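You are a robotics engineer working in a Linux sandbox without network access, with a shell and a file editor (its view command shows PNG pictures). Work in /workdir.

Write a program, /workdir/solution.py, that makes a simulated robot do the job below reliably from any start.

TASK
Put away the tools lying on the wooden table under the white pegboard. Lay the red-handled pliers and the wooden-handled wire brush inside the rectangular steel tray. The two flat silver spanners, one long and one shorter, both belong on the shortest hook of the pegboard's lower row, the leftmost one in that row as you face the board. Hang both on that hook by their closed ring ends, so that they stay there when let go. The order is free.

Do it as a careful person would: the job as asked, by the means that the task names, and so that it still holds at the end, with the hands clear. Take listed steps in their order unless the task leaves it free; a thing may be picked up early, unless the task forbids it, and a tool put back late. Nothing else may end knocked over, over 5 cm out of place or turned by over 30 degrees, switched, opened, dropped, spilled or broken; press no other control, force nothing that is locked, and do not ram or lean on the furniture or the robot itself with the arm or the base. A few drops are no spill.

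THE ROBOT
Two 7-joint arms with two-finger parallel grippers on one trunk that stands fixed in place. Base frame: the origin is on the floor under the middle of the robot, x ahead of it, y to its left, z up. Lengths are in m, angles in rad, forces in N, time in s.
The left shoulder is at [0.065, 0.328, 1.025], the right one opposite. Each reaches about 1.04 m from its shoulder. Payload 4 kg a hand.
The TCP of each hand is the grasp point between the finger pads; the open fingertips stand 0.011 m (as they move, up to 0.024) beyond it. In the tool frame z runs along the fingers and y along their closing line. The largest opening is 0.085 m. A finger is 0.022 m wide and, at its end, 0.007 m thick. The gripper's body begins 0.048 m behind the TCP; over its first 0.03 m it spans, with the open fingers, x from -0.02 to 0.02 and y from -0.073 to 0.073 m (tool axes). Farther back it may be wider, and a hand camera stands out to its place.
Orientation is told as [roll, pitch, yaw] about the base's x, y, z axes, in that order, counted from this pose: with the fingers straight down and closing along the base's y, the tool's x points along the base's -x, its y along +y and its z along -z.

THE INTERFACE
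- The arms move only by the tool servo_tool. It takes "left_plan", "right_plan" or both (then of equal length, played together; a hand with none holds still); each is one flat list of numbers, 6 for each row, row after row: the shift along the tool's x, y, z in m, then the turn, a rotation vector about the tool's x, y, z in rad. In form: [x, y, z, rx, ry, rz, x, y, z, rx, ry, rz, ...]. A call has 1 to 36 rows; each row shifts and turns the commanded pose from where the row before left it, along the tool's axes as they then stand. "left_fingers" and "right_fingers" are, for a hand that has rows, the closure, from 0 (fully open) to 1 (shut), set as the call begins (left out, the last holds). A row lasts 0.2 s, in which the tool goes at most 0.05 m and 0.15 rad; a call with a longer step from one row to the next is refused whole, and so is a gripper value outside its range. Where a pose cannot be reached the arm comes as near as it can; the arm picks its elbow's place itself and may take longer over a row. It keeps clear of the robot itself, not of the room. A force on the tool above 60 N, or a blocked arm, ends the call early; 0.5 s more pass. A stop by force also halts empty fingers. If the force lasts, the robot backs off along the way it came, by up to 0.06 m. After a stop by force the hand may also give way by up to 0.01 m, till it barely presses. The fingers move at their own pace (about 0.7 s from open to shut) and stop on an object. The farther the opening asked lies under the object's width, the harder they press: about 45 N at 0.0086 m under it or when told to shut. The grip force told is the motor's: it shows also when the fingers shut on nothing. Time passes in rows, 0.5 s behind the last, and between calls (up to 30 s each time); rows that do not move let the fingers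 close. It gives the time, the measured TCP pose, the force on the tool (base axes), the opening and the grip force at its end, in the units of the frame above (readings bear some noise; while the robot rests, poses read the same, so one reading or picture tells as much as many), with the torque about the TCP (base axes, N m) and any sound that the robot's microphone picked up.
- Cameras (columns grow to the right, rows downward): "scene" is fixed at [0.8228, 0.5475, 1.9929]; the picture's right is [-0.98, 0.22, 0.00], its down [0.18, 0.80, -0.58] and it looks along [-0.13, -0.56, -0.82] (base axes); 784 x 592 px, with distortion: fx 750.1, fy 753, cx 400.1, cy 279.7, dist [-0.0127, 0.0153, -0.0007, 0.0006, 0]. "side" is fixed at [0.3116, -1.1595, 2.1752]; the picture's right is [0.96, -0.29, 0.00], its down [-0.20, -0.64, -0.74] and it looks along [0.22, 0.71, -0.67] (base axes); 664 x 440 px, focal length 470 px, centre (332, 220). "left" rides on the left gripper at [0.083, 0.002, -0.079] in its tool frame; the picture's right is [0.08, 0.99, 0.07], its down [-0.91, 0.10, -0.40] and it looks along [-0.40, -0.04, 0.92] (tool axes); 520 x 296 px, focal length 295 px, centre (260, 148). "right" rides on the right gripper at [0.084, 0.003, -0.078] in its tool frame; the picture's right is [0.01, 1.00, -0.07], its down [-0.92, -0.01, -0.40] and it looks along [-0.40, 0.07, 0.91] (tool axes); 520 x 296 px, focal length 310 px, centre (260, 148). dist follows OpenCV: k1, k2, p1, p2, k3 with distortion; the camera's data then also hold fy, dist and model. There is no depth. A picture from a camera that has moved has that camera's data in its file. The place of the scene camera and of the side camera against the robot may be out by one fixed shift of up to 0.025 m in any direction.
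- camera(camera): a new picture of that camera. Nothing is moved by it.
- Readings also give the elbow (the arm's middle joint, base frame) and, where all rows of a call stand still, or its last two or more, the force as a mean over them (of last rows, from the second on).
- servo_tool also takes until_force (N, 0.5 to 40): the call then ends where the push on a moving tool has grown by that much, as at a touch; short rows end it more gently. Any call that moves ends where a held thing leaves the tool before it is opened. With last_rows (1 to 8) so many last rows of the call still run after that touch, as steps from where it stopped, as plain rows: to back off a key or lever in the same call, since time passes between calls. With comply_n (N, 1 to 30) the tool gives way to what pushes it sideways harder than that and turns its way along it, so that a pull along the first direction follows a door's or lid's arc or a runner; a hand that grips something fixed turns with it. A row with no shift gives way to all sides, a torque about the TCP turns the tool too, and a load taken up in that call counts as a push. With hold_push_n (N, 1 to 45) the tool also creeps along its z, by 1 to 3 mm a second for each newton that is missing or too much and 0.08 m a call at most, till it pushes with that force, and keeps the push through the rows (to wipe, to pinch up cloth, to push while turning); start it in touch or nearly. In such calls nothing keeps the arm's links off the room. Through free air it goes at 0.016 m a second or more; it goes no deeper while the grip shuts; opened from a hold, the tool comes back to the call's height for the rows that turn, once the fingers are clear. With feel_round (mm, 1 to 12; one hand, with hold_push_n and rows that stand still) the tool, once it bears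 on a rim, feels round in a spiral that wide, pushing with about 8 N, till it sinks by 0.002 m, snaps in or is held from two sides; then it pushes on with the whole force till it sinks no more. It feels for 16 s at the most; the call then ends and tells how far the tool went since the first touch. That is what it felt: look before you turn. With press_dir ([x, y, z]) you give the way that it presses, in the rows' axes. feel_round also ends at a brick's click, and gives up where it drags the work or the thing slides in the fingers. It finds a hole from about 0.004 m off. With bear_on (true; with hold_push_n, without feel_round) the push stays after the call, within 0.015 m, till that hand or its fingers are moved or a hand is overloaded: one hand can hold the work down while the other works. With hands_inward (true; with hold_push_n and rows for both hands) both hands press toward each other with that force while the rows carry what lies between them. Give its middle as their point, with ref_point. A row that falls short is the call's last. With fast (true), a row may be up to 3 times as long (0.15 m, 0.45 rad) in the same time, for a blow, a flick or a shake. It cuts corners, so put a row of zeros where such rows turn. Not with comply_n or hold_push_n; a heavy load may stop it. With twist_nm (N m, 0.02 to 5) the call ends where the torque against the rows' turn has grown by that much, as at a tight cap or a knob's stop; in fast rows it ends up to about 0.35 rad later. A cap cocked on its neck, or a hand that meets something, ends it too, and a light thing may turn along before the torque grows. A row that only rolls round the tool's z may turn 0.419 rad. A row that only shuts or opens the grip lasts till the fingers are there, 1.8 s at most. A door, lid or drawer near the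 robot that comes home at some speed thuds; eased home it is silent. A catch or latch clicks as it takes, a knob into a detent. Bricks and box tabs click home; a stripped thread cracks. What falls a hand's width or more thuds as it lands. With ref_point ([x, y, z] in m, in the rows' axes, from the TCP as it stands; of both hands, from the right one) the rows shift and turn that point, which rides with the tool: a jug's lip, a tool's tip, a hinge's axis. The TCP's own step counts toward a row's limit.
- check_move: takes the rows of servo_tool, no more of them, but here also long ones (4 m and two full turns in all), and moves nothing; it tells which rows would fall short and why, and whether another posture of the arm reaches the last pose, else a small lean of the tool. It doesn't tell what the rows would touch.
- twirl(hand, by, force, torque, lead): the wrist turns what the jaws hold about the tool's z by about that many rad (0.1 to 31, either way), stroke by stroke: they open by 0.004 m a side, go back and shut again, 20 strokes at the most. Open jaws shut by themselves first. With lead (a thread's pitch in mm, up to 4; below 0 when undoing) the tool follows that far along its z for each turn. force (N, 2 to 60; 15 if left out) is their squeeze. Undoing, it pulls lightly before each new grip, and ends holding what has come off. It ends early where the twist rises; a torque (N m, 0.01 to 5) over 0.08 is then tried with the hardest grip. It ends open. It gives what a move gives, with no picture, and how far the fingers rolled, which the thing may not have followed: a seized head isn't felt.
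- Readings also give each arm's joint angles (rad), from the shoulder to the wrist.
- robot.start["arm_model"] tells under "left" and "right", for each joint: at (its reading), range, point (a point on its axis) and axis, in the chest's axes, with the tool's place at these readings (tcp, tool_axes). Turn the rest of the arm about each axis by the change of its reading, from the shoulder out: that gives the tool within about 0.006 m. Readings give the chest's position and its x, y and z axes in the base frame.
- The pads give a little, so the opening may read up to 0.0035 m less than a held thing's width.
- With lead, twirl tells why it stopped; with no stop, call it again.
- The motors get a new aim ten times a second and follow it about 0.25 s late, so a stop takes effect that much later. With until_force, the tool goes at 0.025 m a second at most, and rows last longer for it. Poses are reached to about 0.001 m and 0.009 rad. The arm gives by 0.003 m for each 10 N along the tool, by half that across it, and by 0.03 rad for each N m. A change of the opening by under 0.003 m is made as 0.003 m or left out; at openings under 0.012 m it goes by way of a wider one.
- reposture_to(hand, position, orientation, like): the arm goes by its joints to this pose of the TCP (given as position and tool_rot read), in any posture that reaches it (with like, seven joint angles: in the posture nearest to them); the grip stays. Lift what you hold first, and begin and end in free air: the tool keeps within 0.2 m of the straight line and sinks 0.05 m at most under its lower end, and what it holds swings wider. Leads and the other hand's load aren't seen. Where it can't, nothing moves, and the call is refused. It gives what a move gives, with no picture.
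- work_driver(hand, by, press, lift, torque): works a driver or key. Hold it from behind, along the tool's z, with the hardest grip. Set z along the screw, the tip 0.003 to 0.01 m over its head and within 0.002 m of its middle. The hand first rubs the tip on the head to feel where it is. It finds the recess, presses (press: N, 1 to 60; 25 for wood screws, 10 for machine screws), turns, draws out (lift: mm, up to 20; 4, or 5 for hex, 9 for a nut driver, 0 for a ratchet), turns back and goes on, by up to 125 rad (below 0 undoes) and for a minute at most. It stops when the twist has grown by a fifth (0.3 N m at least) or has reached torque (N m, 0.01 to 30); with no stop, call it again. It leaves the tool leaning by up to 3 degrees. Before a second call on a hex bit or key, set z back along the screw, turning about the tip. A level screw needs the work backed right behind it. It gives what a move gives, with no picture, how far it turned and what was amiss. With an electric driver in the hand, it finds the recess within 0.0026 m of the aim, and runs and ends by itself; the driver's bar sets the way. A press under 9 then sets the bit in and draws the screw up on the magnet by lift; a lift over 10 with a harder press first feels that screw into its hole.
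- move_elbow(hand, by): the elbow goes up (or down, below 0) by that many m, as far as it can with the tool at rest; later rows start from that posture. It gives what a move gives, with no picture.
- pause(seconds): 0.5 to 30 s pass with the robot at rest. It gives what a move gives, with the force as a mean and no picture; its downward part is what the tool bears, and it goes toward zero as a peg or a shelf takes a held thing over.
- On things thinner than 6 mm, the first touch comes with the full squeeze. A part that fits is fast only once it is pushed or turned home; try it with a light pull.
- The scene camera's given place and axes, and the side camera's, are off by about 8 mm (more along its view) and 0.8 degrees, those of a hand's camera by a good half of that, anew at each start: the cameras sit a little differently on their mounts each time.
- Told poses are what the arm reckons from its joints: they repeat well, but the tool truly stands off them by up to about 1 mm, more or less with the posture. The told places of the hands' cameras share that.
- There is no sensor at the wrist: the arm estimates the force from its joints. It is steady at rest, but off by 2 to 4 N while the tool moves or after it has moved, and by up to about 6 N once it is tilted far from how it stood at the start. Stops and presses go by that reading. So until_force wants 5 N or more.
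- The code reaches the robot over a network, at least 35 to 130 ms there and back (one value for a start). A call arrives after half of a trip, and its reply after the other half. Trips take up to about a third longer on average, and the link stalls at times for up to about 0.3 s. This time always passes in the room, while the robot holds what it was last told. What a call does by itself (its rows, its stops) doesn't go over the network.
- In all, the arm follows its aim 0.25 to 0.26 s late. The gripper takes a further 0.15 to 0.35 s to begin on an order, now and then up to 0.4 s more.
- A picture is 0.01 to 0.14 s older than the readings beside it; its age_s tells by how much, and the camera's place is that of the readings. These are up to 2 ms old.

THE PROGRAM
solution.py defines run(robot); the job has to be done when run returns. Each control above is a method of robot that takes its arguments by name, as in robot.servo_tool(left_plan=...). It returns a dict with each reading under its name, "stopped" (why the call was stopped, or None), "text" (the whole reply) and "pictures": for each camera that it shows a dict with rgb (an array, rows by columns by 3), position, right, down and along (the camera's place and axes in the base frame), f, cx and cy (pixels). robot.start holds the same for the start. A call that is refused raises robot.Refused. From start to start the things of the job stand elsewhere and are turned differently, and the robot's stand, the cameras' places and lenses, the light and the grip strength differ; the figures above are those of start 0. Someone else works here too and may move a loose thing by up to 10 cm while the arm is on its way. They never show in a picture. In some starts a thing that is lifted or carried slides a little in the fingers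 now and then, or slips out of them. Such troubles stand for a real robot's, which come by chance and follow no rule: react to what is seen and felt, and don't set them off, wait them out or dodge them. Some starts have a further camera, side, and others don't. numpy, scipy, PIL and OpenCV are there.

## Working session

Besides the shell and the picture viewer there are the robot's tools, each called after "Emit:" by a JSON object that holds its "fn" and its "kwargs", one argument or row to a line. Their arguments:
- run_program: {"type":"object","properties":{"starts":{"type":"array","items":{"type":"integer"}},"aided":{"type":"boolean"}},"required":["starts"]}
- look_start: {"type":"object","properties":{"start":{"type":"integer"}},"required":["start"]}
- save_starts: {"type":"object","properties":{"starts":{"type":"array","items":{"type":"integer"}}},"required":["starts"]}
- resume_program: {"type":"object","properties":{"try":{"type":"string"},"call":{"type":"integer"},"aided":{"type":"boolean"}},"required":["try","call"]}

Start 0 reads:
t: 0.0
left_position: [0.3735, 0.335, 1.1289]
left_tool_rot: [0.0, 0.0, -0.002]
left_contact_force: [0.0, 0.0, 0.0]
left_torque: [0.0, 0.0, 0.0]
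left_width: 0.0853
left_finger_force: 0.1
left_joint angles: [1.904, -0.581, 1.161, 1.621, 0.536, 1.749, 2.433]
left_elbow: [0.1429, 0.5409, 1.3799]
right_position: [0.3736, -0.3361, 1.1291]
right_tool_rot: [0.0, 0.0, -0.002]
right_contact_force: [0.0, 0.0, 0.0]
right_torque: [0.0, 0.0, 0.0]
right_width: 0.0853
right_finger_force: 0.0
right_joint angles: [2.039, -0.733, 1.049, 1.618, 0.653, 1.874, 2.236]
right_elbow: [0.193, -0.5739, 1.341]
chest position: [-0.0001, 0.0001, 1.0248]
chest axes: [[1.0, 0.0, 0.0], [0.0, 1.0, 0.0], [0.0, 0.0, 1.0]]
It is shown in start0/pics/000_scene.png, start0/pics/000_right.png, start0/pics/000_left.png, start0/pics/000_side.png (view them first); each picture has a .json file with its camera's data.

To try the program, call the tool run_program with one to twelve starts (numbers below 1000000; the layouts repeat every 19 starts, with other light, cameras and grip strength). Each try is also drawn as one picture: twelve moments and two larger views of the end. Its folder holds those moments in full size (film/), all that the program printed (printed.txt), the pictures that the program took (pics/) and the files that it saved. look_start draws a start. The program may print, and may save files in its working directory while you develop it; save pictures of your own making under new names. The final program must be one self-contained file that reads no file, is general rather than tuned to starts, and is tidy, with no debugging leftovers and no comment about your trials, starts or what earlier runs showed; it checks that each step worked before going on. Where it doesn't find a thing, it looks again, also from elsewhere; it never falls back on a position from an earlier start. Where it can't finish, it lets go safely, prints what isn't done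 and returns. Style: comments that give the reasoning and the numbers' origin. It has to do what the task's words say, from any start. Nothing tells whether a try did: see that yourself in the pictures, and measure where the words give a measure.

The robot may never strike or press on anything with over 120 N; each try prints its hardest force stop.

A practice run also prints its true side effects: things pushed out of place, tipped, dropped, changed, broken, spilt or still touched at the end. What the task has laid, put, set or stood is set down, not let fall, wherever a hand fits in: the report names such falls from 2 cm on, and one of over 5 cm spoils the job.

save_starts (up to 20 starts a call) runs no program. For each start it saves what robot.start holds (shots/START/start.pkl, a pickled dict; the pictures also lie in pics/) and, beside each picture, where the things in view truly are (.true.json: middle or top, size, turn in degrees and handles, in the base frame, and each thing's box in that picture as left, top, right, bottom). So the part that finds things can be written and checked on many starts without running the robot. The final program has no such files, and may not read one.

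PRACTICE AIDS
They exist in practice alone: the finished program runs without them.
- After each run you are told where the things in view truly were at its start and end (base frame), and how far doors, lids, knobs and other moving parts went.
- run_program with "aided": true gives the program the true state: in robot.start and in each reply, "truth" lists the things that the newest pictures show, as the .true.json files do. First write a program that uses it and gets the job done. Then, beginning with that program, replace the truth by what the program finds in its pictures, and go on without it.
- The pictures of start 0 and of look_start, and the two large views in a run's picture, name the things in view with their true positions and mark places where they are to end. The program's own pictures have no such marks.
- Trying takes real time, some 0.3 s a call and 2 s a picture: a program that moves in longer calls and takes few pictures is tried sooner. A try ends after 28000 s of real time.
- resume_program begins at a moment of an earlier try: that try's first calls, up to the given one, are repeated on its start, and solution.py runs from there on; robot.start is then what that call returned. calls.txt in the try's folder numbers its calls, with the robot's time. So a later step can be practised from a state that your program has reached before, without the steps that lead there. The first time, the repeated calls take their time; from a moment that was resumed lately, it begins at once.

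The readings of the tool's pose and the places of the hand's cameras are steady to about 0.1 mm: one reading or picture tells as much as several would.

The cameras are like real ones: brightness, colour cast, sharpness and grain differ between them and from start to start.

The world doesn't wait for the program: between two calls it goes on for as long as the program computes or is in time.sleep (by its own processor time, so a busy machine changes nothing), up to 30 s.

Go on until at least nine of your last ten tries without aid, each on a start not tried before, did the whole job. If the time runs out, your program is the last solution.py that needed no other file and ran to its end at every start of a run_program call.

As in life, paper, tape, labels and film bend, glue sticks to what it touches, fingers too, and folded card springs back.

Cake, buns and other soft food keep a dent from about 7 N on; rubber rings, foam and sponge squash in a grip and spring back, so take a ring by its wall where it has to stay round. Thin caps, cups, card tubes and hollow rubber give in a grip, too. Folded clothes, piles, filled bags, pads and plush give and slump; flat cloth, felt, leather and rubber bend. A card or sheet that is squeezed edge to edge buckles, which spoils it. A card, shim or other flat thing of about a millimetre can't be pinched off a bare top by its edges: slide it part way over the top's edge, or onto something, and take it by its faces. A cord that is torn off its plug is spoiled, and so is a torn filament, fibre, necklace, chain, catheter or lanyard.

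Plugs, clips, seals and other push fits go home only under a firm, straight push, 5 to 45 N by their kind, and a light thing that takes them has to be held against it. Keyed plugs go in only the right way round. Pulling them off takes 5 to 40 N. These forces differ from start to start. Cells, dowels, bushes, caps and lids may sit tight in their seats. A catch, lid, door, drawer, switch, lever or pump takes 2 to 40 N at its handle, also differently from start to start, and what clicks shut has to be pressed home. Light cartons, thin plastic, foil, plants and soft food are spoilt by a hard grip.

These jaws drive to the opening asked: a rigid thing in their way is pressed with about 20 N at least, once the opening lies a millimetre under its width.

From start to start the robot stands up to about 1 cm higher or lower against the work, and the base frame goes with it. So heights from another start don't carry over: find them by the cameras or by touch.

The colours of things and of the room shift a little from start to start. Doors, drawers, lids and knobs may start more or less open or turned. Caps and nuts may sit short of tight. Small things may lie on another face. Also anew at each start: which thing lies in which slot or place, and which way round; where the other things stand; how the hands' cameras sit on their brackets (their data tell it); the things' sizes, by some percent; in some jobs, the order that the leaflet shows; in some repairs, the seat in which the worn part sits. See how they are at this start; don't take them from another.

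```bash
cd /workdir; ls -laR . | head -50; cat start0/pics/*.json; nproc; free -g; python3 -c "import cv2, numpy, scipy; print(cv2.__version__, numpy.__version__, scipy.__version__)"; python3 --version
```

```text
.:
total 16
drwxr-xr-x  4 agent agent 4096 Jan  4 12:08 .
drwxr-xr-x 22 root  root  4096 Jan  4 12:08 ..
drwxr-xr-x  2 agent agent 4096 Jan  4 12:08 pics
drwxr-xr-x  3 agent agent 4096 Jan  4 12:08 start0

./pics:
total 8
drwxr-xr-x 2 agent agent 4096 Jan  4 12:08 .
drwxr-xr-x 4 agent agent 4096 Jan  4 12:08 ..

./start0:
total 12
drwxr-xr-x 3 agent agent 4096 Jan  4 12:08 .
drwxr-xr-x 4 agent agent 4096 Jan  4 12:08 ..
drwxr-xr-x 2 agent agent 4096 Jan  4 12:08 pics

./start0/pics:
total 1520
drwxr-xr-x 2 agent agent   4096 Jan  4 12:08 .
drwxr-xr-x 3 agent agent   4096 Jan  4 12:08 ..
-rw-r--r-- 1 agent agent    199 Jan  1  1970 000_left.json
-rw-r--r-- 1 agent agent 202237 Jan  1  1970 000_left.png
-rw-r--r-- 1 agent agent    198 Jan  1  1970 000_right.json
-rw-r--r-- 1 agent agent 223971 Jan  1  1970 000_right.png
-rw-r--r-- 1 agent agent    277 Jan  1  1970 000_scene.json
-rw-r--r-- 1 agent agent 650515 Jan  1  1970 000_scene.png
-rw-r--r-- 1 agent agent    199 Jan  1  1970 000_side.json
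-rw-r--r-- 1 agent agent 448043 Jan  1  1970 000_side.png
{"position": [0.2891, 0.3377, 1.2077], "right": [-0.0806, 0.9939, -0.0754], "down": [0.9129, 0.1039, 0.3947], "along": [0.4002, -0.037, -0.9157], "f": 294.8, "cx": 260.0, "cy": 148.0, "age_s": 0.041}{"position": [0.2886, -0.3314, 1.207], "right": [-0.0125, 0.9978, 0.0651], "down": [0.917, -0.0146, 0.3988], "along": [0.3988, 0.0646, -0.9147], "f": 309.8, "cx": 260.0, "cy": 148.0, "age_s": 0.053}{"position": [0.8228, 0.5475, 1.9929], "right": [-0.9758, 0.2187, 0.0], "down": [0.1787, 0.7972, -0.5767], "along": [-0.1261, -0.5628, -0.8169], "f": 750.1, "cx": 400.1, "cy": 279.7, "fy": 753.0, "dist": [-0.0127, 0.0153, -0.0007, 0.0006, 0], "model": "radial", "age_s": 0.039}{"position": [0.3116, -1.1595, 2.1752], "right": [0.9566, -0.2913, 0.0], "down": [-0.1956, -0.6421, -0.7412], "along": [0.2159, 0.7091, -0.6713], "f": 469.6, "cx": 332.0, "cy": 220.0, "age_s": 0.043}2
               total        used        free      shared  buff/cache   available
Mem:               3           0           3           0           0           3
Swap:              0           0           0
4.12.0 2.3.5 1.16.1
Python 3.13.15
```

View /workdir/start0/pics/000_scene.png

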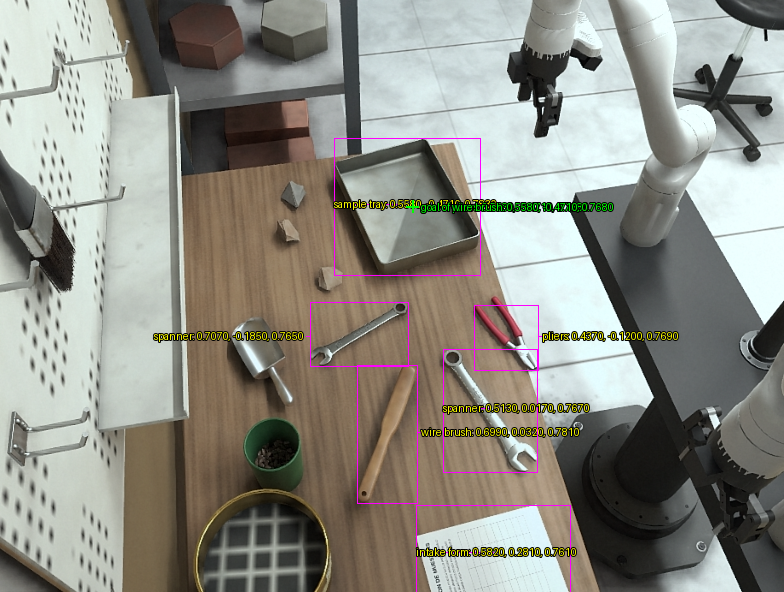

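View /workdir/start0/pics/000_right.png

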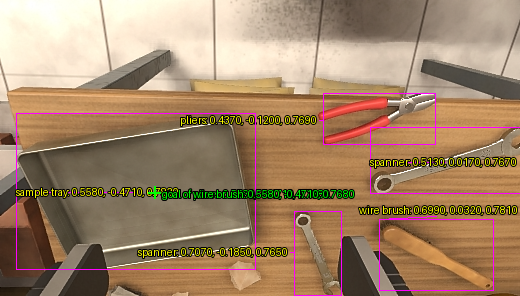

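View /workdir/start0/pics/000_left.png

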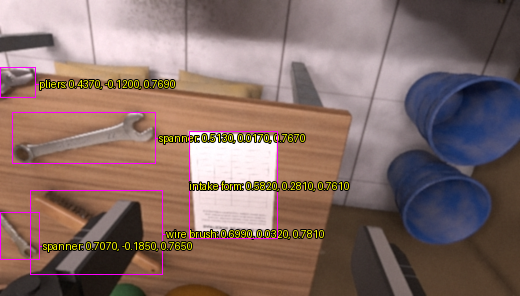

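View /workdir/start0/pics/000_side.png

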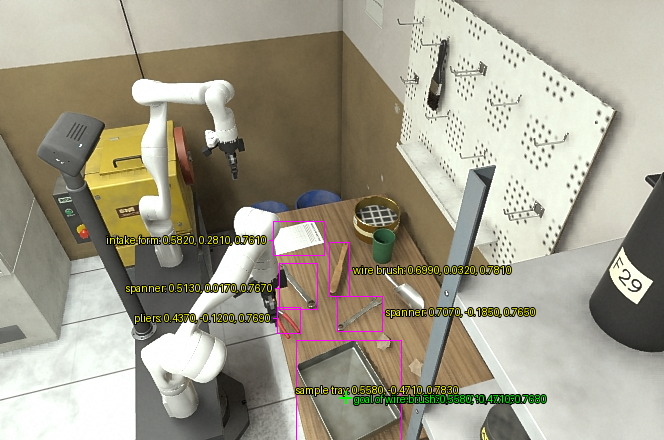

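Emit:
{"fn": "save_starts", "kwargs": {
  "starts": [0,1,2,3,4,5,6,7,8,9,10,11,12,13,14,15,16,17,18]
}}

```text
shots/0: start.pkl, pics/000_scene.true.json, pics/000_right.true.json, pics/000_left.true.json, pics/000_side.true.json
shots/1: start.pkl, pics/000_scene.true.json, pics/000_right.true.json, pics/000_left.true.json, pics/000_side.true.json
shots/2: start.pkl, pics/000_scene.true.json, pics/000_right.true.json, pics/000_left.true.json, pics/000_side.true.json
shots/3: start.pkl, pics/000_scene.true.json, pics/000_right.true.json, pics/000_left.true.json, pics/000_side.true.json
shots/4: start.pkl, pics/000_scene.true.json, pics/000_right.true.json, pics/000_left.true.json, pics/000_side.true.json
shots/5: start.pkl, pics/000_scene.true.json, pics/000_right.true.json, pics/000_left.true.json, pics/000_side.true.json
shots/6: start.pkl, pics/000_scene.true.json, pics/000_right.true.json, pics/000_left.true.json, pics/000_side.true.json
shots/7: start.pkl, pics/000_scene.true.json, pics/000_right.true.json, pics/000_left.true.json, pics/000_side.true.json
shots/8: start.pkl, pics/000_scene.true.json, pics/000_right.true.json, pics/000_left.true.json, pics/000_side.true.json
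shots/9: start.pkl, pics/000_scene.true.json, pics/000_right.true.json, pics/000_left.true.json, pics/000_side.true.json
shots/10: start.pkl, pics/000_scene.true.json, pics/000_right.true.json, pics/000_left.true.json, pics/000_side.true.json
shots/11: start.pkl, pics/000_scene.true.json, pics/000_right.true.json, pics/000_left.true.json, pics/000_side.true.json
shots/12: start.pkl, pics/000_scene.true.json, pics/000_right.true.json, pics/000_left.true.json, pics/000_side.true.json
shots/13: start.pkl, pics/000_scene.true.json, pics/000_right.true.json, pics/000_left.true.json, pics/000_side.true.json
shots/14: start.pkl, pics/000_scene.true.json, pics/000_right.true.json, pics/000_left.true.json, pics/000_side.true.json
shots/15: start.pkl, pics/000_scene.true.json, pics/000_right.true.json, pics/000_left.true.json, pics/000_side.true.json
shots/16: start.pkl, pics/000_scene.true.json, pics/000_right.true.json, pics/000_left.true.json, pics/000_side.true.json
shots/17: start.pkl, pics/000_scene.true.json, pics/000_right.true.json, pics/000_left.true.json, pics/000_side.true.json
shots/18: start.pkl, pics/000_scene.true.json, pics/000_right.true.json, pics/000_left.true.json, pics/000_side.true.json
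```

```bash
cd /workdir; ls shots/0 shots/0/pics; cat shots/0/pics/000_scene.true.json; echo; cat shots/0/pics/000_side.true.json; python3 -c "
import pickle
d=pickle.load(open('shots/0/start.pkl','rb'))
for k,v in d.items():
    if k!='pictures': print(k, v)
for k,v in d['pictures'].items():
    print(k, {a:(b if a!='rgb' else b.shape) for a,b in v.items()})
"
```

```text
shots/0:
pics
start.pkl

shots/0/pics:
000_left.json
000_left.png
000_left.true.json
000_right.json
000_right.png
000_right.true.json
000_scene.json
000_scene.png
000_scene.true.json
000_side.json
000_side.png
000_side.true.json
{"time_s": 0.0, "things": [{"name": "pliers", "centre": [0.437, -0.12, 0.769], "size": [0.173, 0.04, 0.016], "yaw": 107.0, "tilt": 1, "foot_top_z": [0.759, 0.778], "handles": [[0.441, -0.161, 0.768]], "box": [474, 305, 538, 370]}, {"name": "sample tray", "centre": [0.558, -0.471, 0.783], "size": [0.3, 0.22, 0.045], "yaw": 99.0, "tilt": 0, "foot_top_z": [0.761, 0.806], "box": [334, 138, 480, 275]}, {"name": "wire brush", "centre": [0.699, 0.032, 0.781], "size": [0.266, 0.03, 0.04], "yaw": -120.0, "tilt": 0, "foot_top_z": [0.761, 0.801], "handles": [[0.737, 0.098, 0.794]], "box": [357, 365, 417, 503]}, {"name": "spanner", "centre": [0.513, 0.017, 0.767], "size": [0.264, 0.051, 0.014], "yaw": 108.0, "tilt": 1, "foot_top_z": [0.758, 0.775], "handles": [[0.514, 0.018, 0.767]], "box": [443, 349, 537, 472]}, {"name": "bottom left pegboard hook", "top": [1.025, 0.258, 1.423], "size": [0.006, 0.025], "yaw": -91.0}, {"name": "spanner", "centre": [0.707, -0.185, 0.765], "size": [0.215, 0.039, 0.011], "yaw": 23.0, "tilt": 1, "foot_top_z": [0.759, 0.772], "handles": [[0.708, -0.185, 0.765]], "box": [310, 302, 408, 366]}, {"name": "intake form", "centre": [0.582, 0.281, 0.761], "corners":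 [[0.473, 0.351, 0.761], [0.48, 0.203, 0.761], [0.69, 0.212, 0.761], [0.683, 0.36, 0.761]], "top_z": 0.762, "own_corners": [[0.473, 0.351, 0.761], [0.48, 0.203, 0.761], [0.69, 0.212, 0.761], [0.683, 0.36, 0.761]], "lies_open": 1.0, "box": [416, 505, 570, 594]}]}
{"time_s": 0.0, "things": [{"name": "pliers", "centre": [0.437, -0.12, 0.769], "size": [0.173, 0.04, 0.016], "yaw": 107.0, "tilt": 1, "foot_top_z": [0.759, 0.778], "handles": [[0.441, -0.161, 0.768]], "box": [277, 307, 300, 333]}, {"name": "sample tray", "centre": [0.558, -0.471, 0.783], "size": [0.3, 0.22, 0.045], "yaw": 99.0, "tilt": 0, "foot_top_z": [0.761, 0.806], "box": [296, 340, 401, 440]}, {"name": "wire brush", "centre": [0.699, 0.032, 0.781], "size": [0.266, 0.03, 0.04], "yaw": -120.0, "tilt": 0, "foot_top_z": [0.761, 0.801], "handles": [[0.737, 0.098, 0.794]], "box": [329, 242, 349, 296]}, {"name": "spanner", "centre": [0.513, 0.017, 0.767], "size": [0.264, 0.051, 0.014], "yaw": 108.0, "tilt": 1, "foot_top_z": [0.758, 0.775], "handles": [[0.514, 0.018, 0.767]], "box": [279, 263, 317, 309]}, {"name": "bottom left pegboard hook", "top": [1.025, 0.258, 1.423], "size": [0.006, 0.025], "yaw": -91.0}, {"name": "spanner", "centre": [0.707, -0.185, 0.765], "size": [0.215, 0.039, 0.011], "yaw": 23.0, "tilt": 1, "foot_top_z": [0.759, 0.772], "handles": [[0.708, -0.185, 0.765]], "box": [337, 296, 382, 331]}, {"name": "intake form", "centre": [0.582, 0.281, 0.761], "corners": [[0.473, 0.351, 0.761], [0.48, 0.203, 0.761], [0.69, 0.212, 0.761], [0.683, 0.36, 0.761]], "top_z": 0.762, "own_corners": [[0.473, 0.351, 0.761], [0.48, 0.203, 0.761], [0.69, 0.212, 0.761], [0.683, 0.36, 0.761]], "lies_open": 1.0, "box": [273, 221, 324, 255]}]}stopped None
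text t: 0.0
left_position: [0.3735, 0.335, 1.1289]
left_tool_rot: [0.0, 0.0, -0.002]
left_contact_force: [0.0, 0.0, 0.0]
left_torque: [0.0, 0.0, 0.0]
left_width: 0.0853
left_finger_force: 0.1
left_joint angles: [1.904, -0.581, 1.161, 1.621, 0.536, 1.749, 2.433]
left_elbow: [0.1429, 0.5409, 1.3799]
right_position: [0.3736, -0.3361, 1.1291]
right_tool_rot: [0.0, 0.0, -0.002]
right_contact_force: [0.0, 0.0, 0.0]
right_torque: [0.0, 0.0, 0.0]
right_width: 0.0853
right_finger_force: 0.0
right_joint angles: [2.039, -0.733, 1.049, 1.618, 0.653, 1.874, 2.236]
right_elbow: [0.193, -0.5739, 1.341]
chest position: [-0.0001, 0.0001, 1.0248]
chest axes: [[1.0, 0.0, 0.0], [0.0, 1.0, 0.0], [0.0, 0.0, 1.0]]
t 0.0
left_position [0.3735, 0.335, 1.1289]
left_tool_rot [0.0, 0.0, -0.002]
left_contact_force [0.0, 0.0, 0.0]
left_torque [0.0, 0.0, 0.0]
left_width 0.0853
left_finger_force 0.1
left_joint angles [1.904, -0.581, 1.161, 1.621, 0.536, 1.749, 2.433]
left_elbow [0.1429, 0.5409, 1.3799]
right_position [0.3736, -0.3361, 1.1291]
right_tool_rot [0.0, 0.0, -0.002]
right_contact_force [0.0, 0.0, 0.0]
right_torque [0.0, 0.0, 0.0]
right_width 0.0853
right_finger_force 0.0
right_joint angles [2.039, -0.733, 1.049, 1.618, 0.653, 1.874, 2.236]
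right_elbow [0.193, -0.5739, 1.341]
chest position [-0.0001, 0.0001, 1.0248]
chest axes [[1.0, 0.0, 0.0], [0.0, 1.0, 0.0], [0.0, 0.0, 1.0]]
arm_model {'left': {'at': [1.90503, -0.58102, 1.16082, 1.62071, 0.53599, 1.7483, 2.43369], 'range': [[-3.05433, 3.05433], [-2.19911, 2.19911], [-3.05433, 3.05433], [0.03491, 2.53073], [-3.05433, 3.05433], [-2.04204, 2.04204], [-3.05433, 3.05433]], 'point': [[0.06, 0.33, -0.1284], [0.0651, 0.3282, 0.0], [0.109, 0.4352, 0.1759], [0.1428, 0.5405, 0.3549], [0.2946, 0.4032, 0.395], [0.3736, 0.3352, 0.4137], [0.3735, 0.335, 0.2463]], 'axis': [[0.0, 0.0, -1.0], [0.9447, -0.328, 0.0], [0.18, 0.5185, 0.8359], [0.6279, 0.5935, -0.5034], [0.7473, -0.6406, 0.1768], [0.6509, 0.7591, -0.0008], [-0.0003, -0.0007, -1.0]], 'slides': [False, False, False, False, False, False, False], 'tcp': [0.3734, 0.3349, 0.1042], 'tool_axes': [[-1.0, 0.0009, 0.0003], [0.0009, 1.0, -0.0007], [-0.0003, -0.0007, -1.0]]}, 'right': {'at': [2.03889, -0.73356, 1.04807, 1.61792, 0.65293, 1.87501, 2.23646], 'range': [[-3.05433, 3.05433], [-2.19911, 2.19911], [-3.05433, 3.05433], [0.03491, 2.53073], [-3.05433, 3.05433], [-2.04204, 2.04204], [-3.05433, 3.05433]], 'point': [[0.06, -0.33, -0.1284], [0.0648, -0.3276, 0.0], [0.134, -0.4504, 0.1563], [0.1929, -0.5739, 0.3162], [0.3114, -0.4155, 0.3822], [0.3739, -0.3361, 0.4139], [0.3736, -0.336, 0.2464]], 'axis': [[0.0, 0.0, 1.0], [-0.8925, -0.4511, 0.0], [-0.302, 0.5975, -0.7428], [-0.7359, 0.3492, 0.5801], [-0.5911, -0.7492, -0.2989], [-0.7851, 0.6193, 0.0005], [0.0007, 0.0002, 1.0]], 'slides': [False, False, False, False, False, False, False], 'tcp': [0.3735, -0.336, 0.1044], 'tool_axes': [[-1.0, 0.0022, 0.0007], [0.0022, 1.0, -0.0002], [-0.0007, -0.0002, -1.0]]}}
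scene {'position': array([0.8228, 0.5475, 1.9929]), 'right': array([-0.9758,  0.2187,  0.    ]), 'down': array([ 0.1787,  0.7972, -0.5767]), 'along': array([-0.1261, -0.5628, -0.8169]), 'f': 750.1, 'cx': 400.1, 'cy': 279.7, 'fy': 753.0, 'dist': array([-0.0127,  0.0153, -0.0007,  0.0006,  0.    ]), 'model': 'radial', 'age_s': 0.039, 'rgb': (592, 784, 3)}
right {'position': array([ 0.2886, -0.3314,  1.207 ]), 'right': array([-0.0125,  0.9978,  0.0651]), 'down': array([ 0.917 , -0.0146,  0.3988]), 'along': array([ 0.3988,  0.0646, -0.9147]), 'f': 309.8, 'cx': 260.0, 'cy': 148.0, 'age_s': 0.053, 'rgb': (296, 520, 3)}
left {'position': array([0.2891, 0.3377, 1.2077]), 'right': array([-0.0806,  0.9939, -0.0754]), 'down': array([0.9129, 0.1039, 0.3947]), 'along': array([ 0.4002, -0.037 , -0.9157]), 'f': 294.8, 'cx': 260.0, 'cy': 148.0, 'age_s': 0.041, 'rgb': (296, 520, 3)}
side {'position': array([ 0.3116, -1.1595,  2.1752]), 'right': array([ 0.9566, -0.2913,  0.    ]), 'down': array([-0.1956, -0.6421, -0.7412]), 'along': array([ 0.2159,  0.7091, -0.6713]), 'f': 469.6, 'cx': 332.0, 'cy': 220.0, 'age_s': 0.043, 'rgb': (440, 664, 3)}
```

```bash
cd /workdir; mkdir -p dev; python3 -c "
import cv2, numpy as np
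for cam,n in (('scene',6),('side',6)):
  for g in range(0,19,n):
    ims=[cv2.imread(f'shots/{i}/pics/000_{cam}.png') for i in range(g,min(g+n,19))]
    for k,im in enumerate(ims): cv2.putText(im,str(g+k),(10,30),0,1,(0,0,255),2)
    while len(ims)<n: ims.append(ims[0]*0)
    cv2.imwrite(f'dev/m_{cam}_{g}.png',np.vstack([np.hstack(ims[:3]),np.hstack(ims[3:])]))
"; ls dev
```

```text
m_scene_0.png
m_scene_12.png
m_scene_18.png
m_scene_6.png
m_side_0.png
m_side_12.png
m_side_18.png
m_side_6.png
```

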